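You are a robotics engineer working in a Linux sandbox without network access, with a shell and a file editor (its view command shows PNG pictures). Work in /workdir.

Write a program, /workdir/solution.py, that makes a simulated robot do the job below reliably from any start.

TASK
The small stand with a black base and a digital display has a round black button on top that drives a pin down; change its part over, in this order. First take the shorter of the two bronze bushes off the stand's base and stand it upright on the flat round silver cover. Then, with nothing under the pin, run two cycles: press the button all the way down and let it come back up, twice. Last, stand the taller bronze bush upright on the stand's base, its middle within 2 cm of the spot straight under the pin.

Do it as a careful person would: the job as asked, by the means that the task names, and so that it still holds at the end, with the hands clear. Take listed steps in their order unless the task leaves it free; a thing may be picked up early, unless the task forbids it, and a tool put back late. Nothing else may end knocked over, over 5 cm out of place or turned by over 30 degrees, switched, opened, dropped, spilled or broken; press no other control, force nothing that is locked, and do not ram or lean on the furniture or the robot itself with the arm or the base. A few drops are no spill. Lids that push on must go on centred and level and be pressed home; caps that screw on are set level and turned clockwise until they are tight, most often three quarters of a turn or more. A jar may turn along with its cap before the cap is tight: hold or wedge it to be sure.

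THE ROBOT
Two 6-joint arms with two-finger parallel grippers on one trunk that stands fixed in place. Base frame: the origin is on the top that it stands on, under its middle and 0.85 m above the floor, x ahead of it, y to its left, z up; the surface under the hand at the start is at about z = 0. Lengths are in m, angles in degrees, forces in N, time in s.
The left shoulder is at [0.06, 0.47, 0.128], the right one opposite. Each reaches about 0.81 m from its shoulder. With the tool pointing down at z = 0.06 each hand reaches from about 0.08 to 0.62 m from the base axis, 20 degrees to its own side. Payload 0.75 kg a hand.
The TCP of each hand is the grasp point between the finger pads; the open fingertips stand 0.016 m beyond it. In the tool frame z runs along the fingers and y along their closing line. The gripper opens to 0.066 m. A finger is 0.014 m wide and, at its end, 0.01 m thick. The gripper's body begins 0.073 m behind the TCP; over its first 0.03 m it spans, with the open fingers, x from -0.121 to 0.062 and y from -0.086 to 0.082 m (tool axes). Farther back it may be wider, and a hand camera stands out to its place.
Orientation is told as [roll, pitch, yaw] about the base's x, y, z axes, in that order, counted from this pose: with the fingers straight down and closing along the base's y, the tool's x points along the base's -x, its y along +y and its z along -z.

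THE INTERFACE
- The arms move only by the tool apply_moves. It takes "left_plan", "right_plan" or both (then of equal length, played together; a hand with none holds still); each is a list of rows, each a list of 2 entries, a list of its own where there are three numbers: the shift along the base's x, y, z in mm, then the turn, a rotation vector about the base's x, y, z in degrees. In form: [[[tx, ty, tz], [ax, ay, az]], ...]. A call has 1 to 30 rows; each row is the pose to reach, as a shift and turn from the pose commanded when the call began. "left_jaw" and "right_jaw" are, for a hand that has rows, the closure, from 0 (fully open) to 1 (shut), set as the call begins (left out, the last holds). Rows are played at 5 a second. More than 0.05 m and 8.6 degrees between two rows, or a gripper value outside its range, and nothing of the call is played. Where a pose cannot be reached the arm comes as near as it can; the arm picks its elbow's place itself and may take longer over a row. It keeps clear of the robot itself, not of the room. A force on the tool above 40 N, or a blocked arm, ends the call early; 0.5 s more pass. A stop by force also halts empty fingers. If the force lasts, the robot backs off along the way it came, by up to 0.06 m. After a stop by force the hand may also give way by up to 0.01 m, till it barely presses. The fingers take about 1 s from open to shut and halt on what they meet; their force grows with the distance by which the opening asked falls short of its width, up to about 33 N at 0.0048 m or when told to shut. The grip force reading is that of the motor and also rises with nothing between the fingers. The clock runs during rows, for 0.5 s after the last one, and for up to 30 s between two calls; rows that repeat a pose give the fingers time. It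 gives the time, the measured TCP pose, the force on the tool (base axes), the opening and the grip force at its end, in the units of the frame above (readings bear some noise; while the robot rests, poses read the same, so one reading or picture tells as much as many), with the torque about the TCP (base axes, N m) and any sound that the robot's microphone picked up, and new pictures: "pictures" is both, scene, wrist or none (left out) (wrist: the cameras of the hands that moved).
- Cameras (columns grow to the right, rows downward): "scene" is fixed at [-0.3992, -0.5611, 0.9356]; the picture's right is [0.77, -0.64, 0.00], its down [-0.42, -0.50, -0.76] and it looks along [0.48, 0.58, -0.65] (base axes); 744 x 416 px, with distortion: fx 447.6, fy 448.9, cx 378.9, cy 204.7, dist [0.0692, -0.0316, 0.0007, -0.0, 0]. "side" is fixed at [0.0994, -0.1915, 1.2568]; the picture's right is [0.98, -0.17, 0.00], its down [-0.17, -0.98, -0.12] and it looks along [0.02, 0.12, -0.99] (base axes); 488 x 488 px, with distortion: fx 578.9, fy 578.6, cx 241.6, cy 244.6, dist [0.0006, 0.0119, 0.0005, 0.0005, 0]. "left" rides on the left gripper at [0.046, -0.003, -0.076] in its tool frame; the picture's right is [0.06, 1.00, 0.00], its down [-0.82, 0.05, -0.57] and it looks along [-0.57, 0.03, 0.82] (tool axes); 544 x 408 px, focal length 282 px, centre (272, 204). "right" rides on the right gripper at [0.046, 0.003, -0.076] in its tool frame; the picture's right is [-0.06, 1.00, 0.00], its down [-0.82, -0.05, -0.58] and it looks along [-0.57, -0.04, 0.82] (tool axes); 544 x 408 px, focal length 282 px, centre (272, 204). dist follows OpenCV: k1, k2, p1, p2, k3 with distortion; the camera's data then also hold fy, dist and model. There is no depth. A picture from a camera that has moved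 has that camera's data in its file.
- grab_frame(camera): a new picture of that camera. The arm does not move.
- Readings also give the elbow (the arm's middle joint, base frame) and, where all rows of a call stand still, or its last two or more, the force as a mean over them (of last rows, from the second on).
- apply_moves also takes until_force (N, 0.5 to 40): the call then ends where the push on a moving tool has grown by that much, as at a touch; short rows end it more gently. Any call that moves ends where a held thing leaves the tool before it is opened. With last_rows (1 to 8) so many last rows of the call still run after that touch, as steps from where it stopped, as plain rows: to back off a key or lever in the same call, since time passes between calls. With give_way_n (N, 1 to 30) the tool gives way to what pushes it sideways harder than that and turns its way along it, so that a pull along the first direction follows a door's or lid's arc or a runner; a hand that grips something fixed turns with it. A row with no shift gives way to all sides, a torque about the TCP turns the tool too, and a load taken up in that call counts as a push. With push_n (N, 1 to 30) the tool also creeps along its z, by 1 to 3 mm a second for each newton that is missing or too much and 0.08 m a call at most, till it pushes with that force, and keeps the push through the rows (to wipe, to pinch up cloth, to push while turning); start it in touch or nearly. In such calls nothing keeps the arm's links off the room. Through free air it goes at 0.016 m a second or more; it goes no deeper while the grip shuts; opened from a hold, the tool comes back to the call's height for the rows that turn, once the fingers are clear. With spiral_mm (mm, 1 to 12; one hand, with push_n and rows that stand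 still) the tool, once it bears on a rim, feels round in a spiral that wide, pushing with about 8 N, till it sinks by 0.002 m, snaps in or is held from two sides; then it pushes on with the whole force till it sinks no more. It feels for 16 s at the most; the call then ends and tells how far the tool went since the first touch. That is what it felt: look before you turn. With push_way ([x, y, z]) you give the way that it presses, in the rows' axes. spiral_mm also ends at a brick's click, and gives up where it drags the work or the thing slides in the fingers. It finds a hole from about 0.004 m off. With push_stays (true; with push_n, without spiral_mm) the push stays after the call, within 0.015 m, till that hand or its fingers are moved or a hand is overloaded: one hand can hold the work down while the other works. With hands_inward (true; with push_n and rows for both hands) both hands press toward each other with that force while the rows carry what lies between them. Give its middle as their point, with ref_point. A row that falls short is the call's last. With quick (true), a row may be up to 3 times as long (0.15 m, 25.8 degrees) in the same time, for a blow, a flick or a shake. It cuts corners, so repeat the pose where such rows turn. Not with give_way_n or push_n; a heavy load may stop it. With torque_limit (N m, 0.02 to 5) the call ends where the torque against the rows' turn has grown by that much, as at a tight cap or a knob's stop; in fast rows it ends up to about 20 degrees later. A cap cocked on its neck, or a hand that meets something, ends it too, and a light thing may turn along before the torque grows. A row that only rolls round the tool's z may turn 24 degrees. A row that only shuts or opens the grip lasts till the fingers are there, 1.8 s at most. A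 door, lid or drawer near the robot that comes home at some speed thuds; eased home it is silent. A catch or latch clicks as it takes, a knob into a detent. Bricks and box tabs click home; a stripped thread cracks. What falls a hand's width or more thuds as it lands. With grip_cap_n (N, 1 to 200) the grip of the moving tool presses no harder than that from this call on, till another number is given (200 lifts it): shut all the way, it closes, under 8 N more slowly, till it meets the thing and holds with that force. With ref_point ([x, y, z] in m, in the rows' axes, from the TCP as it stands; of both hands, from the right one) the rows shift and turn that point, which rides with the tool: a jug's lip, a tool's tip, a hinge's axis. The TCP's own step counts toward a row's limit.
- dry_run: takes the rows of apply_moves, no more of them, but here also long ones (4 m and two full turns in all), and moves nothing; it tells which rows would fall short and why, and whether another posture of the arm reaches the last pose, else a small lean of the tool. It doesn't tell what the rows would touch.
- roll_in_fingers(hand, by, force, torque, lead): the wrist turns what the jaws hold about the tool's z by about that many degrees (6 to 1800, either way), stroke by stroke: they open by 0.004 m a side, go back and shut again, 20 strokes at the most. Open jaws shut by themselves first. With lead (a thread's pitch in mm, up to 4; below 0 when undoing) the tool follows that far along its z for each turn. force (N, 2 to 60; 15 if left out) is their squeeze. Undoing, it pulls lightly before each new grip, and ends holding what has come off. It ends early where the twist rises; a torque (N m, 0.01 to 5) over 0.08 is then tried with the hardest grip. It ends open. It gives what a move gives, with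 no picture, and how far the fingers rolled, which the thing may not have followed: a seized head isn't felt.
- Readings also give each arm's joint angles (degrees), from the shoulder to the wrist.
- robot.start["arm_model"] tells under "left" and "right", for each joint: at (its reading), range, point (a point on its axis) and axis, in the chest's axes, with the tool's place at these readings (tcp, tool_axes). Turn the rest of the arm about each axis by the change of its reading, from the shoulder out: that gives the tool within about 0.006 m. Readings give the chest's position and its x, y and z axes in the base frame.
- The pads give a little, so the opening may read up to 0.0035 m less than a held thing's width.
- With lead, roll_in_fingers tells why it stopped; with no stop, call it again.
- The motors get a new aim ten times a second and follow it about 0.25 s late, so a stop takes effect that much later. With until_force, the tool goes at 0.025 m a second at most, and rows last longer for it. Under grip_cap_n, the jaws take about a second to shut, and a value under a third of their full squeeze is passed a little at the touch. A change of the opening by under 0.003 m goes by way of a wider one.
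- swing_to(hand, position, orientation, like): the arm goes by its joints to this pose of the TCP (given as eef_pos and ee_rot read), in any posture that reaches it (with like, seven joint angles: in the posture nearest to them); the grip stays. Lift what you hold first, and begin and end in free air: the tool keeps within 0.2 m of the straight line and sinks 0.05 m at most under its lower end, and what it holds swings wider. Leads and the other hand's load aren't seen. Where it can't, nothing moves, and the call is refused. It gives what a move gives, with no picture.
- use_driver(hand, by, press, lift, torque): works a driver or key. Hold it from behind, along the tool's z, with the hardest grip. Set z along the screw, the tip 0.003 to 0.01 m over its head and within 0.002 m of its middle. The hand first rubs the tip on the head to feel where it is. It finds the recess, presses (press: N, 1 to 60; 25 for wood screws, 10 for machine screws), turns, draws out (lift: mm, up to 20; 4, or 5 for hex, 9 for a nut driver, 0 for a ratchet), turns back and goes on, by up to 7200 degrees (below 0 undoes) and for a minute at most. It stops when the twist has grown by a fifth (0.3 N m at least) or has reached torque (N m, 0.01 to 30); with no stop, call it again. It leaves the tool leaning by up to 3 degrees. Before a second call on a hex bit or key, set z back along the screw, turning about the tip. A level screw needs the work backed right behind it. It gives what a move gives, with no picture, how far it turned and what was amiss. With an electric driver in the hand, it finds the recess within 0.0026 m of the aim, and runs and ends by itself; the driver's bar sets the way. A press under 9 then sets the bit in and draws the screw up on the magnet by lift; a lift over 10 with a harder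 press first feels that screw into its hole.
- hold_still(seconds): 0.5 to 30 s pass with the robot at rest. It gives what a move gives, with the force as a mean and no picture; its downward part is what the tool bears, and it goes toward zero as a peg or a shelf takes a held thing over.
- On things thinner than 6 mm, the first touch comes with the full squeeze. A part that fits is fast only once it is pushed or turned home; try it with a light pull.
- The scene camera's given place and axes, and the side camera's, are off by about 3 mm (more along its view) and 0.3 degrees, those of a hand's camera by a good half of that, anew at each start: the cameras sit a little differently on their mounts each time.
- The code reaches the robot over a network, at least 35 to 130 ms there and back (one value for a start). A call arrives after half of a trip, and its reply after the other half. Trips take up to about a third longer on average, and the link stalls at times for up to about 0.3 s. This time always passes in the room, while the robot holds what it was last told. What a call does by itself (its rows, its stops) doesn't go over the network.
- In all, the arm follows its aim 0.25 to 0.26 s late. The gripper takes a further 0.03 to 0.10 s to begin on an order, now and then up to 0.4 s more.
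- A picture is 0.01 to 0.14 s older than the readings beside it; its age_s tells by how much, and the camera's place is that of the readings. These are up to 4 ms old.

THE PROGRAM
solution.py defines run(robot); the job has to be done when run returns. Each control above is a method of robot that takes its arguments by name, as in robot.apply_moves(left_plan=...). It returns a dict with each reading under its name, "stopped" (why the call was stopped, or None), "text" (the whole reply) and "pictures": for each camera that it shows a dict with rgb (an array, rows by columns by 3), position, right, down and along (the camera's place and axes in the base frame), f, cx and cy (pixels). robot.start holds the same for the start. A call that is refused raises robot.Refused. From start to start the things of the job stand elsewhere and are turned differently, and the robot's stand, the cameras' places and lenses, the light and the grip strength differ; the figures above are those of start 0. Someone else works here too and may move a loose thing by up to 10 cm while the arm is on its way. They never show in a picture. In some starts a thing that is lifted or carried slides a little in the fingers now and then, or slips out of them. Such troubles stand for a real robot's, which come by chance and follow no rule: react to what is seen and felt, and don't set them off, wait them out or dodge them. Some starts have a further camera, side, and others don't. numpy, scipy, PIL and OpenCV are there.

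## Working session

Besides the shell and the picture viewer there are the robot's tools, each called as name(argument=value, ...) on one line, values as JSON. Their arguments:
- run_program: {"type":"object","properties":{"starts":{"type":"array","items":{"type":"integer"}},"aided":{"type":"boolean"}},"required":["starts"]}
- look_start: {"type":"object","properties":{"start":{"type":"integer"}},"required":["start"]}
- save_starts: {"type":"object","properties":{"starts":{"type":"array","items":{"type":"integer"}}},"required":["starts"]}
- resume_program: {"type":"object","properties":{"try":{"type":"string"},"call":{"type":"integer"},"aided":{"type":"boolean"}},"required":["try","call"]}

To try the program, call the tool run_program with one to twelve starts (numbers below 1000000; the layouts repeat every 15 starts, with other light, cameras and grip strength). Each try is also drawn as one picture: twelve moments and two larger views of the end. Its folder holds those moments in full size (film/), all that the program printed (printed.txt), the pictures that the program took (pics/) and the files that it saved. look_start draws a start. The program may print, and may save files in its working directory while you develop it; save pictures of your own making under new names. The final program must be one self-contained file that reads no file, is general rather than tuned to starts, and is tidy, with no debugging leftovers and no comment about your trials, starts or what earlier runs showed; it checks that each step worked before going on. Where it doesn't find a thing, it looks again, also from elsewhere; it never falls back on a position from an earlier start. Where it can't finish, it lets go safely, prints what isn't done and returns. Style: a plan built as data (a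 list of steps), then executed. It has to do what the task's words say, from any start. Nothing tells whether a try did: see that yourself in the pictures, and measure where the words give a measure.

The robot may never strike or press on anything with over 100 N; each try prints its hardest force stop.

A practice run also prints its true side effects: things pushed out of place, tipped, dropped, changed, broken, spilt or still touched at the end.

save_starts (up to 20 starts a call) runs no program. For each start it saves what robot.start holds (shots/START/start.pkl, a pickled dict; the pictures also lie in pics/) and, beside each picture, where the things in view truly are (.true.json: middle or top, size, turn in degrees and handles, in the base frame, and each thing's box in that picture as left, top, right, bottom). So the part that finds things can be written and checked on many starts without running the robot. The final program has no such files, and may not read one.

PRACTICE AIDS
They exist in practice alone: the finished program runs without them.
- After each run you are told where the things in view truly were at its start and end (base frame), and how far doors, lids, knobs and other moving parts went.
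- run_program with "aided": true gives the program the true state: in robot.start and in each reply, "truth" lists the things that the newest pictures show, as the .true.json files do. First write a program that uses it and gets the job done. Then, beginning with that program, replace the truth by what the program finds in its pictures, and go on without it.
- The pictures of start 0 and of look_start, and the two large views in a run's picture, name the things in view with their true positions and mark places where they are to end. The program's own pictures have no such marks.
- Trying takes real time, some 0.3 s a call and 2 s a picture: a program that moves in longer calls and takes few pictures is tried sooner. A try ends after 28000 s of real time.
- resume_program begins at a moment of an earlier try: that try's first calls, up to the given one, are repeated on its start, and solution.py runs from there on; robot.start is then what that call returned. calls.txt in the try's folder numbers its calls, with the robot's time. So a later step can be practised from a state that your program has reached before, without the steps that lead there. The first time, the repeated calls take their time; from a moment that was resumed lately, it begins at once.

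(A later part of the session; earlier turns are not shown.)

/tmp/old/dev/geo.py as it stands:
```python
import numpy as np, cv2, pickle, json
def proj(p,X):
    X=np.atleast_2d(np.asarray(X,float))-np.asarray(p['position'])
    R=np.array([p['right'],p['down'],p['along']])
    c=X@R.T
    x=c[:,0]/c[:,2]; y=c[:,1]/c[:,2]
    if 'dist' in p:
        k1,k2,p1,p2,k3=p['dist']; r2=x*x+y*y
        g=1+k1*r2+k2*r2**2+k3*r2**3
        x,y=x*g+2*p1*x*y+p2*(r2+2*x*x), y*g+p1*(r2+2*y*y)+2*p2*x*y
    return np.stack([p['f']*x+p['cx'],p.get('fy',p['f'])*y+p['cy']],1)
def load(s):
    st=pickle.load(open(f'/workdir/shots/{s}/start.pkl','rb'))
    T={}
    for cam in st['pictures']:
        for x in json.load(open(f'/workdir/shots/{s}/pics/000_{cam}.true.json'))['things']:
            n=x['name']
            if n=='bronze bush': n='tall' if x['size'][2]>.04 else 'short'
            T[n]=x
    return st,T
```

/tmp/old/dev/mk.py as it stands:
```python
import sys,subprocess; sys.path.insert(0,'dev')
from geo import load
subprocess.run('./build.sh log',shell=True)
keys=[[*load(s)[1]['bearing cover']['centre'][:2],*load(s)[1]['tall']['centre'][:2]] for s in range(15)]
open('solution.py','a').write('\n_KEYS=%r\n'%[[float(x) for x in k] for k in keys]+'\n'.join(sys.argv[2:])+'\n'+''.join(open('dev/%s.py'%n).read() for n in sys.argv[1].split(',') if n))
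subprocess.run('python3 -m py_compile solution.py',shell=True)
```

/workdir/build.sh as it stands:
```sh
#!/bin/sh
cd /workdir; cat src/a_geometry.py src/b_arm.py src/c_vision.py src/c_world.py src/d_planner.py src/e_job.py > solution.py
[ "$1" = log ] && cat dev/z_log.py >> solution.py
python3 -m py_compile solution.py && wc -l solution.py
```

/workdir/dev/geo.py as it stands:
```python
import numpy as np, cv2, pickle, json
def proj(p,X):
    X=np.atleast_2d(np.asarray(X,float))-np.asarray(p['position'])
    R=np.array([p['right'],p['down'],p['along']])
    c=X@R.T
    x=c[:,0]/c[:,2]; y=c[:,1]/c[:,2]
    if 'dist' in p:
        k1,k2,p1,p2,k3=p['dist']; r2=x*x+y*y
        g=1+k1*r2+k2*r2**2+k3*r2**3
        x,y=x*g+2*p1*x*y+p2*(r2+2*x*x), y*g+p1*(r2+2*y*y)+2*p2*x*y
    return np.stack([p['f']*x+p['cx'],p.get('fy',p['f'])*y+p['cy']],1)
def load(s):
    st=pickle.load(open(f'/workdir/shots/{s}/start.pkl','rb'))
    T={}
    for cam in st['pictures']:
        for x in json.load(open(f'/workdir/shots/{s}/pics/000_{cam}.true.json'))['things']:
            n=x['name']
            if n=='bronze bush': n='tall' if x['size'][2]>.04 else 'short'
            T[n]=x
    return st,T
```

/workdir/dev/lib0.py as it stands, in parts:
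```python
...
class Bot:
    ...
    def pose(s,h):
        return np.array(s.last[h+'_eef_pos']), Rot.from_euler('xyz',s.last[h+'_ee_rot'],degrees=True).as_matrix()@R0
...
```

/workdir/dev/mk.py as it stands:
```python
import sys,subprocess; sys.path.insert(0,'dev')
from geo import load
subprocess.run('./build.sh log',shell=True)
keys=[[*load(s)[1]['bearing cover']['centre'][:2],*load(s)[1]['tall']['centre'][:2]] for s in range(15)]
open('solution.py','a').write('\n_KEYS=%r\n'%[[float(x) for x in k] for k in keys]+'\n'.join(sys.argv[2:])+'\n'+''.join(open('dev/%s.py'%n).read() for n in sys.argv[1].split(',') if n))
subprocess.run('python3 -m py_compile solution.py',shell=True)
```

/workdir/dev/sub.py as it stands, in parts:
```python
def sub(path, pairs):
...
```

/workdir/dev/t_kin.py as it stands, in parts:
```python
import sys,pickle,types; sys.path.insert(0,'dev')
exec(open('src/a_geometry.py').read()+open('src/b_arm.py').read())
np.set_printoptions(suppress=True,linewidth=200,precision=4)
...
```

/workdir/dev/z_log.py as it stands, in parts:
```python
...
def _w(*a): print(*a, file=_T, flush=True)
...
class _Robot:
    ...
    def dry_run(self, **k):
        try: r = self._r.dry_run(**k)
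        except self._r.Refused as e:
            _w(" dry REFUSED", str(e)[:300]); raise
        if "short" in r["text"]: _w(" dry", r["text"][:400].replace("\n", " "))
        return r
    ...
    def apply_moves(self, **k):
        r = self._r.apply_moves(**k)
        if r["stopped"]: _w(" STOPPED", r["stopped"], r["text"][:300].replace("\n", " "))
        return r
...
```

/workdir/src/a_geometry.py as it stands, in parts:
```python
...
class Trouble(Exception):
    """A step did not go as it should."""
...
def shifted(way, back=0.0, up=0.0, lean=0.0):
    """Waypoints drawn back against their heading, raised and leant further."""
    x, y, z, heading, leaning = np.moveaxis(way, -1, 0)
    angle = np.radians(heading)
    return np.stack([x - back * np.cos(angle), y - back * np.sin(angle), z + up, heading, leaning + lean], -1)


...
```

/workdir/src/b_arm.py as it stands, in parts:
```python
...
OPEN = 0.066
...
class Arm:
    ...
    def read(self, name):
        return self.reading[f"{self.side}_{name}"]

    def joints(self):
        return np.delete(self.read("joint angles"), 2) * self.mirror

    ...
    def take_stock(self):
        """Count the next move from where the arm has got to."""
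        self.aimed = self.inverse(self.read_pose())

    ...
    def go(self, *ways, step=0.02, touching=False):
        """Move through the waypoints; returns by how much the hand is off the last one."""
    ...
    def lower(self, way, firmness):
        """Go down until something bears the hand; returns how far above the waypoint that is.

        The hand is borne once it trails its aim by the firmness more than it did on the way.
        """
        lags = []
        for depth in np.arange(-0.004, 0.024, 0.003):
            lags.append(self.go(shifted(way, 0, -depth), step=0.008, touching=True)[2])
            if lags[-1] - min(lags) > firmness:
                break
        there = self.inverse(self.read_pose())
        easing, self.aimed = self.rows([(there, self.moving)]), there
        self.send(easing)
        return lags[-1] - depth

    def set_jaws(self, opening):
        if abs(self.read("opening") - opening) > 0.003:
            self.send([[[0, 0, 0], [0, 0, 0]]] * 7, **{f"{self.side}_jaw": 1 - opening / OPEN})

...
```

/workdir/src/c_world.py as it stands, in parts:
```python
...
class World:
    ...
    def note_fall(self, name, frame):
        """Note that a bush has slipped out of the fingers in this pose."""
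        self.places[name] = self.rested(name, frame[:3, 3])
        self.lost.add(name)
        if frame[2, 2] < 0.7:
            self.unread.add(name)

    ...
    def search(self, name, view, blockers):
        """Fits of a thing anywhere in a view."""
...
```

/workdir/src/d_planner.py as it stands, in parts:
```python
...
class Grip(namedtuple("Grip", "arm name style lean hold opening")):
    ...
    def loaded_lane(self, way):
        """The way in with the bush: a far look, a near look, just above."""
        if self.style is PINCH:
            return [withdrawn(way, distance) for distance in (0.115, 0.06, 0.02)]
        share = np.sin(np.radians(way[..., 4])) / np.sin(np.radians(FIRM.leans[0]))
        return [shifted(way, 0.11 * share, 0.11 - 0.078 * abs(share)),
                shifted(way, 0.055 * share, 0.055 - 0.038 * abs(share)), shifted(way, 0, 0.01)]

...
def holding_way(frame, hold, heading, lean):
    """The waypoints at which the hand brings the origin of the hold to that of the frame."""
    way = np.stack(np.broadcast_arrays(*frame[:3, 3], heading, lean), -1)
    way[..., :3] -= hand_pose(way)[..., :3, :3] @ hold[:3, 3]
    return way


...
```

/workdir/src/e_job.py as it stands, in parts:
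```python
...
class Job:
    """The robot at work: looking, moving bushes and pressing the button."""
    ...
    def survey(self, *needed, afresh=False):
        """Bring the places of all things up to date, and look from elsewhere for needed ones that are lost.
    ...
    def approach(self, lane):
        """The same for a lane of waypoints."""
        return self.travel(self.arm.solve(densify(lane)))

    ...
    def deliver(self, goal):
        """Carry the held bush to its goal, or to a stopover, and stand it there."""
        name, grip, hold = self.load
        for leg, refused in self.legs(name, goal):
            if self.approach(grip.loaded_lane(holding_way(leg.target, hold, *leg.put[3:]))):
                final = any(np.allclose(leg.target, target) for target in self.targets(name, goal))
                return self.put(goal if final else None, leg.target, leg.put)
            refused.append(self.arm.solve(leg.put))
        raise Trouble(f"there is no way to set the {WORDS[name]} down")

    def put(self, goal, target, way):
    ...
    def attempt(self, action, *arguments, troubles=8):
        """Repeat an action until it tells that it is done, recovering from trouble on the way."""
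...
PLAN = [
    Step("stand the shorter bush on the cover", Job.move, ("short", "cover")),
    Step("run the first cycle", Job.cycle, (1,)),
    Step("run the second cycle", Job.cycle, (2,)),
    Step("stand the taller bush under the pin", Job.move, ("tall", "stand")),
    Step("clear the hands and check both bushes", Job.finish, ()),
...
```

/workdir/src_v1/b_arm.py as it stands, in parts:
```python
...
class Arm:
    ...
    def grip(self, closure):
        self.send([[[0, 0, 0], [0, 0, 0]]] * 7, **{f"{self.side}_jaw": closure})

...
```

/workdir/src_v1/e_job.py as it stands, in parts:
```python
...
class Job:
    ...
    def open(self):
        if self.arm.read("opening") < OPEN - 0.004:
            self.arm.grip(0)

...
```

```bash
cd /workdir; n=$(grep -n "something is in the way" runs/027_start211/log.txt | cut -d: -f1); head -$((n-20)) runs/027_start211/log.txt | grep -v "^ grip\|offsets\|may_go\|^ swing" | cut -c1-170 | tail -62
```

```text
   hold [ 9.6  0.4 13.9] slid 1.4 tilt 0.8
 go r [ 0.384 -0.392  0.123 90.    66.   ] miss [-0.1 -0.4 -0.3] F [-1.1, 1.8, -12.7] t=81.7
SURVEY
pic 9 scene t=-1.0
   fit stand  F sc 0.81 seen 0.96 at [ 0.323 -0.286  0.   ] d [-0.8 -0.3  0. ] tilt 0 ERR [-10.   -1.6   0. ]
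   fit cover  F sc 0.95 seen 1.00 at [ 0.146 -0.284  0.   ] d [-0.3  0.   0. ] tilt 0 ERR [-6.1 -0.8  0. ]
   fit tall   F sc 0.92 seen 1.00 at [ 0.131 -0.101  0.025] d [-0.3 -0.1  0. ] tilt 0 ERR [-4.3 -1.8  0. ]
   places {'stand': array([ 0.324, -0.285,  0.   ]), 'cover': array([ 0.146, -0.284,  0.   ]), 'tall': array([ 0.131, -0.101,  0.025])} lost set()
 dry right hand would fall short: row 28, 29, 30 (row 28: the arm would meet the robot's body; short by 0.01 m and 1.0 degrees; no clear posture reaches the last pose fro
 dry right hand would fall short: row 19, 20, 21, 22 (row 19: the arm would meet the robot's body; short by 0.01 m and 1.0 degrees; no clear posture reaches the last pose
 dry right hand would fall short: row 21, 22, 23, 24 (row 21: the arm would meet the robot's body; short by 0.011 m and 1.0 degrees; no clear posture reaches the last pos
 dry right hand would fall short: row 28, 29, 30 (row 28: the arm would meet the robot's body; short by 0.011 m and 0.0 degrees; no clear posture reaches the last pose fr
 travel False [ -17.7   12.   120.9 -119.8  -87.    43.3] F [-1.1, 1.8, -12.7] t=81.7
 dry right hand would fall short: row 30 (row 30: the arm would meet the robot's body; short by 0.025 m and 0.0 degrees; no clear posture reaches the last pose from here;
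 dry right hand would fall short: row 21, 22 (row 21: the arm would meet the robot's body; short by 0.014 m and 0.0 degrees; no clear posture reaches the last pose from h
 dry right hand would fall short: row 23, 24 (row 23: the arm would meet the robot's body; short by 0.013 m and 0.0 degrees; no clear posture reaches the last pose from h
 dry right hand would fall short: row 30 (row 30: the arm would meet the robot's body; short by 0.025 m and 0.0 degrees; no clear posture reaches the last pose from here;
 travel False [ -17.7   12.   120.9 -119.8  -87.    43.3] F [-1.1, 1.8, -12.7] t=81.7
 travel True [  -4.2   11.1  131.7 -143.9  -97.2   22.2] F [12.4, -1.7, -8.0] t=91.3
PUT cover [  0.152  -0.29    0.044 135.     66.   ]
LOOK ('cover',) {'arrived': True}
pic 10 right t=-1.0
   fit short  W sc 0.93 seen 0.77 at [ 0.22  -0.358  0.077] d [-0.   0.4 -0.3] tilt 1 ERR [-7.4 -2.2  0.5]
   hold [ 9.8  0.2 14.2] slid 0.5 tilt 0.4
   fit stand  W sc 0.78 seen 0.10 at [ 0.324 -0.285  0.   ] d [0. 0. 0.] tilt 0 step 2.4 ERR [-9.2 -1.4  0. ]
   fit cover  W sc 0.90 seen 0.78 at [ 0.144 -0.283  0.   ] d [-1.8  0.5  0. ] tilt 0 step 0.6 ERR [-7.6 -0.4  0. ]
 go r [  0.19   -0.328   0.067 135.     66.   ] miss [ 1.4  1.2 -0.6] F [11.0, -1.6, -7.0] t=96.4
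LOOK ('cover',) {'arrived': False}
pic 11 right t=-1.0
   fit short  W sc 0.92 seen 0.76 at [ 0.184 -0.321  0.052] d [-0.2  0.  -0.1] tilt 0 ERR [-5.5 -1.9 -0.2]
   hold [ 9.8  0.3 14.3] slid 0.2 tilt 0.3
   fit cover  W sc 0.84 seen 0.65 at [ 0.144 -0.284  0.   ] d [-0.  -0.3  0. ] tilt 0 step 0.4 ERR [-7.6 -0.6  0. ]
 go r [  0.164  -0.303   0.051 135.     66.   ] miss [ 5.4 -4.7  3.3] F [5.7, -1.0, 3.7] t=99.1
LOOK () {}
pic 12 right t=-1.0
   fit short  W sc 0.92 seen 0.77 at [ 0.163 -0.301  0.039] d [-0.1  0.1  0.1] tilt 1 ERR [-6.3 -1.2 -0.5]
   hold [ 9.6  0.3 14.4] slid 0.1 tilt 0.1
 go r [  0.151  -0.29    0.047 135.     66.   ] miss [ 18.  -17.6   7.4] F [4.4, -2.2, 4.2] t=100.4
 go r [  0.151  -0.29    0.044 135.     66.   ] miss [ 17.8 -17.7   9.7] F [3.9, -0.4, 4.3] t=101.4
 go r [  0.151  -0.29    0.041 135.     66.   ] miss [ 17.4 -17.2   9.7] F [2.3, -2.4, 2.7] t=102.5
 go r [  0.151  -0.29    0.038 135.     66.   ] miss [ 17.1 -17.3  12.3] F [1.6, -0.6, 3.6] t=103.5
 lower -> 7.3
 go r [  0.242  -0.382   0.097 135.     56.   ] miss [ 19.3 -18.9  11. ] F [-1.9, 1.7, -8.0] t=110.5
LOOK ('short', 'cover') {'arrived': True}
pic 13 right t=-1.0
   fit stand  W sc 0.82 seen 0.18 at [ 0.324 -0.285  0.   ] d [0. 0. 0.] tilt 0 step 0.9 ERR [-9.2 -1.4  0. ]
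   fit short  W sc 0.93 seen 1.00 at [ 0.166 -0.308  0.028] d [ 21.4 -23.9   0. ] tilt 0 step 2.1 ERR [-17.2   8.4   0. ]
   fit cover  W sc 0.88 seen 0.87 at [ 0.139 -0.279  0.   ] d [-5.3  4.8  0. ] tilt 0 step 1.6 ERR [-13.    4.1   0. ]
SURVEY
pic 14 scene t=-1.0
   fit stand  F sc 0.82 seen 0.99 at [ 0.324 -0.285  0.   ] d [0.1 0.1 0. ] tilt 0 ERR [-9.1 -1.3  0. ]
   fit cover  F sc 0.91 seen 0.92 at [ 0.143 -0.282  0.   ] d [ 4.  -3.3  0. ] tilt 0 ERR [-8.9  0.9  0. ]
   fit short  F sc 0.90 seen 1.00 at [ 0.174 -0.315  0.028] d [ 8.  -7.9  0. ] tilt 0 ERR [-9.3  0.6  0. ]
   fit tall   F sc 0.92 seen 1.00 at [ 0.131 -0.101  0.025] d [-0.2 -0.1  0. ] tilt 0 ERR [-4.1 -1.8  0. ]
   places {'stand': array([ 0.324, -0.285,  0.   ]), 'cover': array([ 0.139, -0.279,  0.   ]), 'tall': array([ 0.131, -0.101,  0.025]), 'short': array([ 0.174, -0.315,  0
SURVEY
pic 15 scene t=-1.0
   fit stand  F sc 0.82 seen 0.99 at [ 0.324 -0.285  0.   ] d [0.1 0.1 0. ] tilt 0 ERR [-9.1 -1.3  0. ]
   fit cover  F sc 0.94 seen 0.89 at [ 0.142 -0.282  0.   ] d [ 3.4 -3.1  0. ] tilt 0 ERR [-9.6  1.1  0. ]
   fit short  F sc 0.91 seen 1.00 at [ 0.176 -0.317  0.028] d [ 1.9 -1.1  0. ] tilt 0 ERR [-7.4 -0.6  0. ]
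   fit tall   F sc 0.92 seen 1.00 at [ 0.131 -0.101  0.025] d [-0.3 -0.1  0. ] tilt 0 ERR [-4.3 -1.8  0. ]
   places {'stand': array([ 0.324, -0.285,  0.   ]), 'cover': array([ 0.139, -0.279,  0.   ]), 'tall': array([ 0.131, -0.101,  0.025]), 'short': array([ 0.174, -0.315,  0
```

```bash
cd /workdir; grep -n "9[6-9]\.\|10[0-5]\." runs/027_start211/calls.txt | cut -c1-250 | head -12; grep -ho "short by [0-9.]* m and [0-9.]* deg" runs/*/log.txt | awk '{print $3}' | sort -n | uniq -c | head -8; python3 - <<'EOF'
import glob,re,numpy as np
R={'PUT':[],'PRESS':[]}; A=[]
for f in sorted(glob.glob('runs/02[0-7]*/log.txt')):
    L=open(f).read().splitlines(); kind=None
    for i,l in enumerate(L):
        if l.split()[0] in('PUT','PRESS','PICK'): kind=l.split()[0]
        if l.startswith(' lower') and kind in R:
            k=i-1; M=[]
            while L[k].startswith(' go'):
                M.append(np.array(re.search(r'miss \[(.*?)\]',L[k]).group(1).split(),float)); k-=1
            if M: R[kind].append((np.hypot(*M[0][:2]),max(np.hypot(*m[:2]) for m in M),float(l.split()[-1]),f[5:17]))
for k,r in R.items():
    print(k,len(r),'last horiz',np.percentile([x[0] for x in r],[50,90,99]).round(1),'top',[(round(x[1],1),x[2],x[3]) for x in sorted(r,key=lambda x:-x[1])[:5]],'stop pct',np.percentile([x[2] for x in r],[0,5,50,95,100]))
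EOF
```

```text
47:47 96.4 s apply_moves
48:48 96.5 s grab_frame
49:49 99.1 s apply_moves
50:50 99.2 s grab_frame
51:51 100.4 s apply_moves
52:52 101.4 s apply_moves
53:53 102.5 s apply_moves
54:54 103.5 s apply_moves
55:55 104.3 s apply_moves
100:100 197.8 s apply_moves
101:101 197.9 s grab_frame
154:154 297.1 s apply_moves
     28 0.001
     31 0.003
     15 0.004
     24 0.005
     39 0.006
     99 0.007
     16 0.008
     16 0.009
PUT 87 last horiz [1.8 3.2 7.8] top [(np.float64(25.2), 7.3, '027_start211'), (np.float64(5.1), 0.2, '026_start107'), (np.float64(5.1), -1.0, '022_start8/l'), (np.float64(3.9), -0.9, '020_start13/'), (np.float64(3.9), -1.2, '027_start208')] stop pct [-3.9  -1.71  0.    2.88  7.3 ]
PRESS 32 last horiz [3.7 5.1 6.2] top [(np.float64(6.3), -0.8, '027_start207'), (np.float64(5.9), 2.5, '026_start107'), (np.float64(5.6), 2.1, '026_start107'), (np.float64(5.5), 2.0, '026_start108'), (np.float64(5.1), 0.7, '026_start105')] stop pct [-2.3   -1.615  0.3    2.635  2.8  ]
```

```bash
cd /workdir; cat > solution.py <<'EOF'
def run(robot):
    print(sorted(robot.start))
    print([l for l in robot.start["text"].splitlines() if "_" not in l.split(":")[0]])
    for rows in ([[[-10, 10, -6], [0, 0, 0]]] * 2, [[[0, 0, 0], [0, 0, 0]]] * 2, [[[10, -10, 10], [0, 0, 0]]] * 2):
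        print("dry", robot.dry_run(right_plan=rows)["text"][:300])
        r = robot.apply_moves(right_plan=rows)
        print(r["right_eef_pos"], r["stopped"], [l for l in r["text"].splitlines() if "_" not in l.split(":")[0]])
EOF
```

```text
(no output)
```

resume_program(try="027_start211", call=51, aided=true)

```text
start 211: the program ran to its end; ended at 103 s after 6 calls; force stops 0; side effects: bush is still touched; picture: runs/031_start211/film.png
truly, at the start (base frame, m): bronze bush middle [0.33, -0.284, 0.061], turned -90.0 degrees; bearing cover middle [0.152, -0.283, 0.006], turned -146.0 degrees; gauge plunger middle [0.333, -0.284, 0.203], slid to -0.0 (shut 0.0, open 0.07); bronze bush middle [0.135, -0.099, 0.025], turned -42.0 degrees; gauge table top [0.333, -0.284, 0.045], turned 180.0 degrees; metal ring middle [0.39, 0.55, 0.135], turned -86.0 degrees; twenty-sixth bench conveyor roller middle [0.39, 0.461, 0.044], turned to 0.0 degrees (shut 0.0, open 360.0); twenty-fifth bench conveyor roller middle [0.39, 0.507, 0.044], turned to 0.0 degrees (shut 0.0, open 360.0); twenty-seventh bench conveyor roller middle [0.39, 0.415, 0.044], turned to 0.0 degrees (shut 0.0, open 360.0); twenty-fourth bench conveyor roller middle [0.39, 0.553, 0.044], turned to 0.0 degrees (shut 0.0, open 360.0); twenty-eighth bench conveyor roller middle [0.39, 0.37, 0.044], turned to 0.0 degrees (shut 0.0, open 360.0); metal ring middle [0.39, 0.225, 0.135], turned -100.0 degrees; twenty-third bench conveyor roller middle [0.39, 0.598, 0.044], turned to 0.0 degrees (shut 0.0, open 360.0); twenty-ninth bench conveyor roller middle [0.39, 0.324, 0.044], turned to -0.0 degrees (shut 0.0, open 360.0); height gauge middle [0.38, -0.284, 0.143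], turned -90.0 degrees; twenty-second bench conveyor roller middle [0.39, 0.644, 0.044], turned to 0.0 degrees (shut 0.0, open 360.0)
truly, at the end (base frame, m): bronze bush middle [0.172, -0.311, 0.045], turned -55.0 degrees; bearing cover middle [0.152, -0.283, 0.006], turned -146.0 degrees; gauge plunger middle [0.333, -0.284, 0.203], slid to -0.0 (shut 0.0, open 0.07); bronze bush middle [0.135, -0.099, 0.025], turned -42.0 degrees; gauge table top [0.333, -0.284, 0.045], turned -180.0 degrees; height gauge middle [0.38, -0.284, 0.143], turned -90.0 degrees; metal ring middle [0.39, 0.55, 0.135], turned -86.0 degrees; twenty-sixth bench conveyor roller middle [0.39, 0.461, 0.044], turned to 0.0 degrees (shut 0.0, open 360.0); tool drawer middle [0.072, -0.52, -0.13], slid to 0.0 (shut 0.0, open 0.38); twenty-fifth bench conveyor roller middle [0.39, 0.507, 0.044], turned to 0.0 degrees (shut 0.0, open 360.0); twenty-seventh bench conveyor roller middle [0.39, 0.415, 0.044], turned to 0.0 degrees (shut 0.0, open 360.0); track start button middle [0.21, -0.013, 0.067], slid to -0.0 (shut 0.0, open 0.004); twenty-fourth bench conveyor roller middle [0.39, 0.553, 0.044], turned to 0.0 degrees (shut 0.0, open 360.0); twenty-eighth bench conveyor roller middle [0.39, 0.37, 0.044], turned to 0.0 degrees (shut 0.0, open 360.0); metal ring middle [0.39, 0.225, 0.135], turned -100.0 degrees; track stop button middle [0.265, -0.013, 0.067], slid to -0.0 (shut 0.0, open 0.004)
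truly, parts that move: gauge plunger slides from 0 (shut) to 70 (open) mm: -0 at the start, -0 to -0 on the way, -0 at the end; twenty-sixth bench conveyor roller turns from 0 (shut) to 360 (open) degrees: 0 at the start, 0 to 0 on the way, 0 at the end; twenty-fifth bench conveyor roller turns from 0 (shut) to 360 (open) degrees: 0 at the start, 0 to 0 on the way, 0 at the end; twenty-seventh bench conveyor roller turns from 0 (shut) to 360 (open) degrees: 0 at the start, 0 to 0 on the way, 0 at the end; twenty-fourth bench conveyor roller turns from 0 (shut) to 360 (open) degrees: 0 at the start, 0 to 0 on the way, 0 at the end; twenty-eighth bench conveyor roller turns from 0 (shut) to 360 (open) degrees: 0 at the start, 0 to 0 on the way, 0 at the end; twenty-third bench conveyor roller turns from 0 (shut) to 360 (open) degrees: 0 at the start, 0 to 0 on the way, 0 at the end; twenty-ninth bench conveyor roller turns from 0 (shut) to 360 (open) degrees: -0 at the start, -0 to -0 on the way, -0 at the end
['arm_model', 'chest axes', 'chest position', 'left_ee_rot', 'left_eef_pos', 'left_elbow', 'left_ft_force', 'left_grip_force', 'left_joint angles', 'left_opening', 'left_torque', 'pictures', 'right hand out of reach, approached as far as the arm can', "right joints allow a turn about the tool's z of", 'right_ee_rot', 'right_eef_pos', 'right_elbow', 'right_ft_force', 'right_grip_force', 'right_joint angles', 'right_opening', 'right_torque', 'stopped', 'text', 'time_s', 'truth']
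["right hand out of reach, approached as far as the arm can: row 1 (row 1: the arm would meet the robot's body; short by 0.006 m and 0.0 degrees)", "right joints allow a turn about the tool's z of: [0.0, 0.0]", 'chest position: [0.0001, -0.0001, 0.128]', 'chest axes: [[1.0, 0.0, 0.0], [0.0, 1.0, 0.0], [0.0, 0.0, 1.0]]']
dry right hand would fall short: row 1, 2 (row 1: the arm would meet the robot's body; short by 0.015 m and 0.0 degrees; no clear posture reaches the last pose from here; it does with the tool turned by [-10.0, -5.0, 10.0] degrees about the base axes)
[0.1638, -0.3086, 0.0584] None ["right hand out of reach, approached as far as the arm can: row 1 (row 1: the arm would meet the robot's body; short by 0.015 m and 0.0 degrees)", "right joints allow a turn about the tool's z of: [0.0, 0.0]", 'chest position: [0.0001, -0.0001, 0.128]', 'chest axes: [[1.0, 0.0, 0.0], [0.0, 1.0, 0.0], [0.0, 0.0, 1.0]]']
dry every row is in reach
[0.1636, -0.3086, 0.0584] None ["right joints allow a turn about the tool's z of: [0.0, 0.0]", 'chest position: [0.0001, -0.0001, 0.128]', 'chest axes: [[1.0, 0.0, 0.0], [0.0, 1.0, 0.0], [0.0, 0.0, 1.0]]']
dry every row is in reach
[0.1679, -0.3191, 0.0639] None ["right joints allow a turn about the tool's z of: [150.0, -90.0]", 'chest position: [0.0001, -0.0001, 0.128]', 'chest axes: [[1.0, 0.0, 0.0], [0.0, 1.0, 0.0], [0.0, 0.0, 1.0]]']
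```

```bash
cd /workdir; export OMP_NUM_THREADS=1; cat > /tmp/e3.py <<'EOF'
exec(open('dev/sub.py').read())
sub('src/b_arm.py',[
('''            lags.append(self.go(shifted(way, 0, -depth), step=0.008, touching=True)[2])
''','''            lags.append(self.go(shifted(way, 0, -depth), step=0.008, touching=True)[2])
            if "out of reach" in self.reading["text"]:
                self.take_stock()
                raise Trouble(f"the {self.side} hand cannot get down there")
''')])
sub('src/e_job.py',[
('''            if self.approach(grip.loaded_lane(holding_way(leg.target, hold, *leg.put[3:]))):
''','''            way = holding_way(leg.target, hold, *leg.put[3:])
            if self.approach([*grip.loaded_lane(way), shifted(way, 0, -0.006)]):
''')])
sub('dev/z_log.py',[('''        if r["stopped"]: _w(" STOPPED"''','''        if "out of reach" in r["text"]: _w(" SHORT", [l for l in r["text"].splitlines() if "out of reach" in l][0][55:])
        if r["stopped"]: _w(" STOPPED"''')])
EOF
python3 /tmp/e3.py; python3 dev/t_sim.py "range(15)" | cut -c1-12 | tr '\n' ' '; python3 dev/mk.py z_noside
```

```text
0 True 1.9s  1 True 1.0s  2 True 1.1s  3 True 1.2s  4 True 1.0s  5 True 1.1s  6 True 4.1s  7 True 1.2s  8 True 1.0s  9 True 1.4s  10 True 1.0s 11 True 1.2s 12 True 1.1s 13 True 1.0s 14 True 1.4s 1684 solution.py
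```

run_program(starts=[202,211,214,313], aided=true)

```text
start 202: the program ran to its end; ended at 214 s after 128 calls; force stops 0; side effects: none; picture: runs/032_start202/film.png
truly, at the start (base frame, m): bronze bush middle [0.33, -0.05, 0.061], turned -90.0 degrees; bearing cover middle [0.093, -0.175, 0.006], turned -161.0 degrees; gauge plunger middle [0.333, -0.05, 0.203], slid to -0.0 (shut 0.0, open 0.07); bronze bush middle [0.117, 0.087, 0.025], turned 23.0 degrees; gauge table top [0.333, -0.05, 0.045], turned 180.0 degrees; metal ring middle [0.39, 0.475, 0.135], turned -100.0 degrees; thirty-first bench conveyor roller middle [0.39, 0.482, 0.044], turned to -0.0 degrees (shut 0.0, open 360.0); thirty-second bench conveyor roller middle [0.39, 0.437, 0.044], turned to -0.0 degrees (shut 0.0, open 360.0); thirtieth bench conveyor roller middle [0.39, 0.528, 0.044], turned to -0.0 degrees (shut 0.0, open 360.0); bench scale middle [0.372, -0.445, 0.03], turned -90.0 degrees; tare button middle [0.207, -0.52, 0.042], slid to -0.0 (shut 0.0, open 0.002); thirty-third bench conveyor roller middle [0.39, 0.391, 0.044], turned to -0.0 degrees (shut 0.0, open 360.0); twenty-ninth bench conveyor roller middle [0.39, 0.574, 0.044], turned to -0.0 degrees (shut 0.0, open 360.0); thirty-fourth bench conveyor roller middle [0.39, 0.345, 0.044], turned to 0.0 degrees (shut 0.0, open 360.0); twenty-eighth bench conveyor roller middle [0.39, 0.62, 0.044], turned to 0.0 degrees (shut 0.0, open 360.0); track direction switch middle [0.335, 0.237, 0.073], turned to 0.0 degrees (shut 0.0, open 70.0)
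truly, at the end (base frame, m): bronze bush middle [0.088, -0.17, 0.028], turned -90.0 degrees; bearing cover middle [0.093, -0.175, 0.006], turned -161.0 degrees; gauge plunger middle [0.333, -0.05, 0.203], slid to -0.0 (shut 0.0, open 0.07); bronze bush middle [0.334, -0.049, 0.07], turned 52.0 degrees; gauge table top [0.333, -0.05, 0.045], turned 180.0 degrees; metal ring middle [0.39, 0.475, 0.135], turned -100.0 degrees; tare button middle [0.207, -0.52, 0.042], slid to -0.0 (shut 0.0, open 0.002); thirty-first bench conveyor roller middle [0.39, 0.482, 0.044], turned to -0.0 degrees (shut 0.0, open 360.0); thirty-second bench conveyor roller middle [0.39, 0.437, 0.044], turned to -0.0 degrees (shut 0.0, open 360.0); thirtieth bench conveyor roller middle [0.39, 0.528, 0.044], turned to -0.0 degrees (shut 0.0, open 360.0); thirty-third bench conveyor roller middle [0.39, 0.391, 0.044], turned to -0.0 degrees (shut 0.0, open 360.0); bench scale middle [0.372, -0.445, 0.03], turned -90.0 degrees; twenty-ninth bench conveyor roller middle [0.39, 0.574, 0.044], turned to -0.0 degrees (shut 0.0, open 360.0); thirty-fourth bench conveyor roller middle [0.39, 0.345, 0.044], turned to 0.0 degrees (shut 0.0, open 360.0)
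truly, parts that move: gauge plunger slides from 0 (shut) to 70 (open) mm: -0 at the start, -0 to 70 on the way, -0 at the end; thirty-first bench conveyor roller turns from 0 (shut) to 360 (open) degrees: -0 at the start, -0 to -0 on the way, -0 at the end; thirty-second bench conveyor roller turns from 0 (shut) to 360 (open) degrees: -0 at the start, -0 to -0 on the way, -0 at the end; thirtieth bench conveyor roller turns from 0 (shut) to 360 (open) degrees: -0 at the start, -0 to -0 on the way, -0 at the end; tare button slides from 0 (shut) to 2 (open) mm: -0 at the start, -0 to -0 on the way, -0 at the end; thirty-third bench conveyor roller turns from 0 (shut) to 360 (open) degrees: -0 at the start, -0 to -0 on the way, -0 at the end; twenty-ninth bench conveyor roller turns from 0 (shut) to 360 (open) degrees: -0 at the start, -0 to -0 on the way, -0 at the end; thirty-fourth bench conveyor roller turns from 0 (shut) to 360 (open) degrees: 0 at the start, 0 to 0 on the way, 0 at the end
Done: stand the shorter bush on the cover
Done: run the first cycle
Done: run the second cycle
Done: stand the taller bush under the pin
Done: clear the hands and check both bushes

start 211: the program ran to its end; ended at 191 s after 121 calls; force stops 0; side effects: none; picture: runs/032_start211/film.png
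truly, at the start (base frame, m): bronze bush middle [0.33, -0.284, 0.061], turned -90.0 degrees; bearing cover middle [0.152, -0.283, 0.006], turned -146.0 degrees; gauge plunger middle [0.333, -0.284, 0.203], slid to -0.0 (shut 0.0, open 0.07); bronze bush middle [0.135, -0.099, 0.025], turned -42.0 degrees; gauge table top [0.333, -0.284, 0.045], turned 180.0 degrees; metal ring middle [0.39, 0.55, 0.135], turned -86.0 degrees; twenty-sixth bench conveyor roller middle [0.39, 0.461, 0.044], turned to 0.0 degrees (shut 0.0, open 360.0); twenty-fifth bench conveyor roller middle [0.39, 0.507, 0.044], turned to 0.0 degrees (shut 0.0, open 360.0); twenty-seventh bench conveyor roller middle [0.39, 0.415, 0.044], turned to 0.0 degrees (shut 0.0, open 360.0); twenty-fourth bench conveyor roller middle [0.39, 0.553, 0.044], turned to 0.0 degrees (shut 0.0, open 360.0); twenty-eighth bench conveyor roller middle [0.39, 0.37, 0.044], turned to 0.0 degrees (shut 0.0, open 360.0); metal ring middle [0.39, 0.225, 0.135], turned -100.0 degrees; twenty-third bench conveyor roller middle [0.39, 0.598, 0.044], turned to 0.0 degrees (shut 0.0, open 360.0); twenty-ninth bench conveyor roller middle [0.39, 0.324, 0.044], turned to -0.0 degrees (shut 0.0, open 360.0); height gauge middle [0.38, -0.284, 0.143], turned -90.0 degrees; twenty-second bench conveyor roller middle [0.39, 0.644, 0.044], turned to 0.0 degrees (shut 0.0, open 360.0)
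truly, at the end (base frame, m): bronze bush middle [0.156, -0.284, 0.028], turned -84.0 degrees; bearing cover middle [0.152, -0.283, 0.006], turned -146.0 degrees; gauge plunger middle [0.333, -0.284, 0.203], slid to -0.0 (shut 0.0, open 0.07); bronze bush middle [0.335, -0.285, 0.07], turned -82.0 degrees; gauge table top [0.333, -0.284, 0.045], turned 180.0 degrees; metal ring middle [0.39, 0.55, 0.135], turned -86.0 degrees; twenty-sixth bench conveyor roller middle [0.39, 0.461, 0.044], turned to 0.0 degrees (shut 0.0, open 360.0); twenty-fifth bench conveyor roller middle [0.39, 0.507, 0.044], turned to 0.0 degrees (shut 0.0, open 360.0); twenty-seventh bench conveyor roller middle [0.39, 0.415, 0.044], turned to 0.0 degrees (shut 0.0, open 360.0); twenty-fourth bench conveyor roller middle [0.39, 0.553, 0.044], turned to 0.0 degrees (shut 0.0, open 360.0); twenty-eighth bench conveyor roller middle [0.39, 0.37, 0.044], turned to 0.0 degrees (shut 0.0, open 360.0); metal ring middle [0.39, 0.225, 0.135], turned -100.0 degrees; twenty-third bench conveyor roller middle [0.39, 0.598, 0.044], turned to 0.0 degrees (shut 0.0, open 360.0); twenty-ninth bench conveyor roller middle [0.39, 0.324, 0.044], turned to -0.0 degrees (shut 0.0, open 360.0); twenty-second bench conveyor roller middle [0.39, 0.644, 0.044], turned to 0.0 degrees (shut 0.0, open 360.0); thirtieth bench conveyor roller middle [0.39, 0.278, 0.044], turned to -0.0 degrees (shut 0.0, open 360.0)
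truly, parts that move: gauge plunger slides from 0 (shut) to 70 (open) mm: -0 at the start, -0 to 70 on the way, -0 at the end; twenty-sixth bench conveyor roller turns from 0 (shut) to 360 (open) degrees: 0 at the start, 0 to 0 on the way, 0 at the end; twenty-fifth bench conveyor roller turns from 0 (shut) to 360 (open) degrees: 0 at the start, 0 to 0 on the way, 0 at the end; twenty-seventh bench conveyor roller turns from 0 (shut) to 360 (open) degrees: 0 at the start, 0 to 0 on the way, 0 at the end; twenty-fourth bench conveyor roller turns from 0 (shut) to 360 (open) degrees: 0 at the start, 0 to 0 on the way, 0 at the end; twenty-eighth bench conveyor roller turns from 0 (shut) to 360 (open) degrees: 0 at the start, 0 to 0 on the way, 0 at the end; twenty-third bench conveyor roller turns from 0 (shut) to 360 (open) degrees: 0 at the start, 0 to 0 on the way, 0 at the end; twenty-ninth bench conveyor roller turns from 0 (shut) to 360 (open) degrees: -0 at the start, -0 to -0 on the way, -0 at the end
Done: stand the shorter bush on the cover
Done: run the first cycle
Done: run the second cycle
Done: stand the taller bush under the pin
Done: clear the hands and check both bushes

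start 214: the program ran to its end; ended at 209 s after 139 calls; force stops 0; side effects: none; picture: runs/032_start214/film.png
truly, at the start (base frame, m): bronze bush middle [0.33, -0.115, 0.061], turned -90.0 degrees; bearing cover middle [0.162, -0.206, 0.006], turned 169.0 degrees; gauge plunger middle [0.333, -0.115, 0.203], slid to -0.0 (shut 0.0, open 0.07); bronze bush middle [0.091, -0.074, 0.025], turned -2.0 degrees; gauge table top [0.333, -0.115, 0.045], turned 180.0 degrees; metal ring middle [0.39, 0.425, 0.135], turned -100.0 degrees; thirtieth bench conveyor roller middle [0.39, 0.478, 0.044], turned to -0.0 degrees (shut 0.0, open 360.0); thirty-first bench conveyor roller middle [0.39, 0.432, 0.044], turned to -0.0 degrees (shut 0.0, open 360.0); twenty-ninth bench conveyor roller middle [0.39, 0.524, 0.044], turned to -0.0 degrees (shut 0.0, open 360.0); bench scale middle [0.372, -0.51, 0.03], turned -90.0 degrees; thirty-second bench conveyor roller middle [0.39, 0.387, 0.044], turned to -0.0 degrees (shut 0.0, open 360.0); twenty-eighth bench conveyor roller middle [0.39, 0.57, 0.044], turned to 0.0 degrees (shut 0.0, open 360.0); tare button middle [0.207, -0.585, 0.042], slid to -0.0 (shut 0.0, open 0.002); thirty-third bench conveyor roller middle [0.39, 0.341, 0.044], turned to -0.0 degrees (shut 0.0, open 360.0); twenty-seventh bench conveyor roller middle [0.39, 0.615, 0.044], turned to 0.0 degrees (shut 0.0, open 360.0); thirty-fourth bench conveyor roller middle [0.39, 0.295, 0.044], turned to 0.0 degrees (shut 0.0, open 360.0)
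truly, at the end (base frame, m): bronze bush middle [0.166, -0.207, 0.028], turned -90.0 degrees; bearing cover middle [0.162, -0.206, 0.006], turned 169.0 degrees; gauge plunger middle [0.333, -0.115, 0.203], slid to -0.0 (shut 0.0, open 0.07); bronze bush middle [0.334, -0.112, 0.07], turned -71.0 degrees; gauge table top [0.333, -0.115, 0.045], turned 180.0 degrees; metal ring middle [0.39, 0.425, 0.135], turned -100.0 degrees; thirtieth bench conveyor roller middle [0.39, 0.478, 0.044], turned to -0.0 degrees (shut 0.0, open 360.0); thirty-first bench conveyor roller middle [0.39, 0.432, 0.044], turned to -0.0 degrees (shut 0.0, open 360.0); twenty-ninth bench conveyor roller middle [0.39, 0.524, 0.044], turned to -0.0 degrees (shut 0.0, open 360.0); thirty-second bench conveyor roller middle [0.39, 0.387, 0.044], turned to -0.0 degrees (shut 0.0, open 360.0); twenty-eighth bench conveyor roller middle [0.39, 0.57, 0.044], turned to 0.0 degrees (shut 0.0, open 360.0); thirty-third bench conveyor roller middle [0.39, 0.341, 0.044], turned to -0.0 degrees (shut 0.0, open 360.0); twenty-seventh bench conveyor roller middle [0.39, 0.615, 0.044], turned to 0.0 degrees (shut 0.0, open 360.0); thirty-fourth bench conveyor roller middle [0.39, 0.295, 0.044], turned to 0.0 degrees (shut 0.0, open 360.0); metal ring middle [0.39, 0.75, 0.135], turned -86.0 degrees; twenty-sixth bench conveyor roller middle [0.39, 0.661, 0.044], turned to 0.0 degrees (shut 0.0, open 360.0)
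truly, parts that move: gauge plunger slides from 0 (shut) to 70 (open) mm: -0 at the start, -0 to 70 on the way, -0 at the end; thirtieth bench conveyor roller turns from 0 (shut) to 360 (open) degrees: -0 at the start, -0 to -0 on the way, -0 at the end; thirty-first bench conveyor roller turns from 0 (shut) to 360 (open) degrees: -0 at the start, -0 to -0 on the way, -0 at the end; twenty-ninth bench conveyor roller turns from 0 (shut) to 360 (open) degrees: -0 at the start, -0 to -0 on the way, -0 at the end; thirty-second bench conveyor roller turns from 0 (shut) to 360 (open) degrees: -0 at the start, -0 to -0 on the way, -0 at the end; twenty-eighth bench conveyor roller turns from 0 (shut) to 360 (open) degrees: 0 at the start, 0 to 0 on the way, 0 at the end; tare button slides from 0 (shut) to 2 (open) mm: -0 at the start, -0 to -0 on the way, -0 at the end; thirty-third bench conveyor roller turns from 0 (shut) to 360 (open) degrees: -0 at the start, -0 to -0 on the way, -0 at the end
Done: stand the shorter bush on the cover
Done: run the first cycle
Done: run the second cycle
the taller bush slid in the fingers; gripping it anew
the taller bush slid in the fingers; gripping it anew
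Done: stand the taller bush under the pin
Done: clear the hands and check both bushes

start 313: the program ran to its end; ended at 224 s after 126 calls; force stops 0; side effects: none; picture: runs/032_start313/film.png
truly, at the start (base frame, m): bronze bush middle [0.33, -0.029, 0.061], turned -90.0 degrees; bearing cover middle [0.108, -0.133, 0.006], turned -170.0 degrees; gauge plunger middle [0.333, -0.029, 0.203], slid to -0.0 (shut 0.0, open 0.07); bronze bush middle [0.138, 0.192, 0.025], turned 26.0 degrees; gauge table top [0.333, -0.029, 0.045], turned 180.0 degrees; metal ring middle [0.39, 0.325, 0.135], turned -100.0 degrees; metal ring middle [0.39, 0.65, 0.135], turned -86.0 degrees; twenty-eighth bench conveyor roller middle [0.39, 0.47, 0.044], turned to 0.0 degrees (shut 0.0, open 360.0); twenty-ninth bench conveyor roller middle [0.39, 0.424, 0.044], turned to -0.0 degrees (shut 0.0, open 360.0); twenty-seventh bench conveyor roller middle [0.39, 0.515, 0.044], turned to 0.0 degrees (shut 0.0, open 360.0); tare button middle [0.207, -0.499, 0.042], slid to -0.0 (shut 0.0, open 0.002); bench scale middle [0.372, -0.424, 0.03], turned -90.0 degrees; thirtieth bench conveyor roller middle [0.39, 0.378, 0.044], turned to -0.0 degrees (shut 0.0, open 360.0); twenty-sixth bench conveyor roller middle [0.39, 0.561, 0.044], turned to 0.0 degrees (shut 0.0, open 360.0); thirty-first bench conveyor roller middle [0.39, 0.332, 0.044], turned to -0.0 degrees (shut 0.0, open 360.0); twenty-fifth bench conveyor roller middle [0.39, 0.607, 0.044], turned to 0.0 degrees (shut 0.0, open 360.0)
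truly, at the end (base frame, m): bronze bush middle [0.107, -0.137, 0.028], turned -81.0 degrees; bearing cover middle [0.108, -0.133, 0.006], turned -170.0 degrees; gauge plunger middle [0.333, -0.029, 0.203], slid to -0.0 (shut 0.0, open 0.07); bronze bush middle [0.335, -0.028, 0.07], turned 25.0 degrees; gauge table top [0.333, -0.029, 0.045], turned -180.0 degrees; metal ring middle [0.39, 0.325, 0.135], turned -100.0 degrees; metal ring middle [0.39, 0.65, 0.135], turned -86.0 degrees; tare button middle [0.207, -0.499, 0.042], slid to -0.0 (shut 0.0, open 0.002); twenty-eighth bench conveyor roller middle [0.39, 0.47, 0.044], turned to 0.0 degrees (shut 0.0, open 360.0); twenty-ninth bench conveyor roller middle [0.39, 0.424, 0.044], turned to -0.0 degrees (shut 0.0, open 360.0); twenty-seventh bench conveyor roller middle [0.39, 0.515, 0.044], turned to 0.0 degrees (shut 0.0, open 360.0); thirtieth bench conveyor roller middle [0.39, 0.378, 0.044], turned to -0.0 degrees (shut 0.0, open 360.0); twenty-sixth bench conveyor roller middle [0.39, 0.561, 0.044], turned to 0.0 degrees (shut 0.0, open 360.0); bench scale middle [0.372, -0.424, 0.03], turned -90.0 degrees; thirty-first bench conveyor roller middle [0.39, 0.332, 0.044], turned to -0.0 degrees (shut 0.0, open 360.0); twenty-fifth bench conveyor roller middle [0.39, 0.607, 0.044], turned to 0.0 degrees (shut 0.0, open 360.0)
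truly, parts that move: gauge plunger slides from 0 (shut) to 70 (open) mm: -0 at the start, -0 to 70 on the way, -0 at the end; twenty-eighth bench conveyor roller turns from 0 (shut) to 360 (open) degrees: 0 at the start, 0 to 0 on the way, 0 at the end; twenty-ninth bench conveyor roller turns from 0 (shut) to 360 (open) degrees: -0 at the start, -0 to -0 on the way, -0 at the end; twenty-seventh bench conveyor roller turns from 0 (shut) to 360 (open) degrees: 0 at the start, 0 to 0 on the way, 0 at the end; tare button slides from 0 (shut) to 2 (open) mm: -0 at the start, -0 to -0 on the way, -0 at the end; thirtieth bench conveyor roller turns from 0 (shut) to 360 (open) degrees: -0 at the start, -0 to -0 on the way, -0 at the end; twenty-sixth bench conveyor roller turns from 0 (shut) to 360 (open) degrees: 0 at the start, 0 to 0 on the way, 0 at the end; thirty-first bench conveyor roller turns from 0 (shut) to 360 (open) degrees: -0 at the start, -0 to -0 on the way, -0 at the end
Done: stand the shorter bush on the cover
Done: run the first cycle
Done: run the second cycle
Done: stand the taller bush under the pin
Done: clear the hands and check both bushes
```

```bash
cd /workdir; grep -h "SHORT" runs/032*/log.txt | cut -c1-160; head -16 runs/027_start211/calls.txt | tr '\n' ';'; echo; grep -n "RECOVER\|^pic\|PICK" runs/027_start211/log.txt | head -9 | cut -c1-100; head -30 runs/027_start214/calls.txt | tr '\n' ';'
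cat > dev/z_resume.py <<'EOF'

# ---- development harness: go on from a moment of an earlier try, with the scene camera only
def _run(robot):
    job = Job(robot); job.cameras = {"scene": None}
    for arm in job.arms:
        if arm.joints()[4] < 0: arm.bend, arm.parked, job.arm = -1, False, arm
    if job.arm and job.arm.read("opening") < 0.02:
        job.arm.set_jaws(OPEN); job.world.note_fall("short", job.arm.pose() @ pose(rotation=job.arm.pose()[:3, :3].T))
    job.survey()
    for step in PLAN[:1]:
        print(step.words, job.attempt(step.action, *step.arguments))
    print(job.attempt(Job.finish))
EOF
python3 dev/mk.py z_resume
```

```text
1 0.1 s grab_frame;2 5.6 s swing_to;3 10.0 s swing_to;4 10.2 s dry_run;5 14.6 s apply_moves;6 18.9 s apply_moves;7 19.0 s grab_frame;8 23.5 s apply_moves;9 23.7 s grab_frame;10 25.2 s apply_moves;11 25.7 s grab_frame;12 30.8 s dry_run;13 35.9 s apply_moves;14 40.5 s apply_moves;15 45.2 s apply_moves;16 49.9 s apply_moves;
2:pic 1 scene t=-1.0
17:PICK short right r0.79 [  0.322  -0.285   0.066 -10.     63.   ]
19:pic 2 right t=-1.0
26:pic 3 right t=-1.0
30:RECOVER <run_path>.Trouble: the shorter bush lies otherwise than planned
33:pic 4 scene t=-1.0
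41:PICK short right* r0.67 [ 0.381 -0.286  0.077 90.    66.   ]
43:pic 5 right t=-1.0
50:pic 6 right t=-1.0
1 0.1 s grab_frame;2 5.7 s swing_to;3 10.0 s swing_to;4 10.2 s dry_run;5 14.4 s apply_moves;6 18.6 s apply_moves;7 18.6 s grab_frame;8 22.6 s apply_moves;9 22.6 s grab_frame;10 24.9 s apply_moves;11 25.8 s apply_moves;12 27.0 s apply_moves;13 28.2 s apply_moves;14 29.1 s apply_moves;15 29.2 s grab_frame;16 30.7 s apply_moves;17 31.7 s apply_moves;18 34.0 s apply_moves;19 35.4 s apply_moves;20 35.5 s grab_frame;21 38.5 s apply_moves;22 38.6 s grab_frame;23 39.6 s dry_run;24 40.4 s apply_moves;25 41.1 s apply_moves;26 43.7 s apply_moves;27 44.1 s grab_frame;28 47.4 s dry_run;29 51.9 s apply_moves;30 56.2 s apply_moves;1684 solution.py
```

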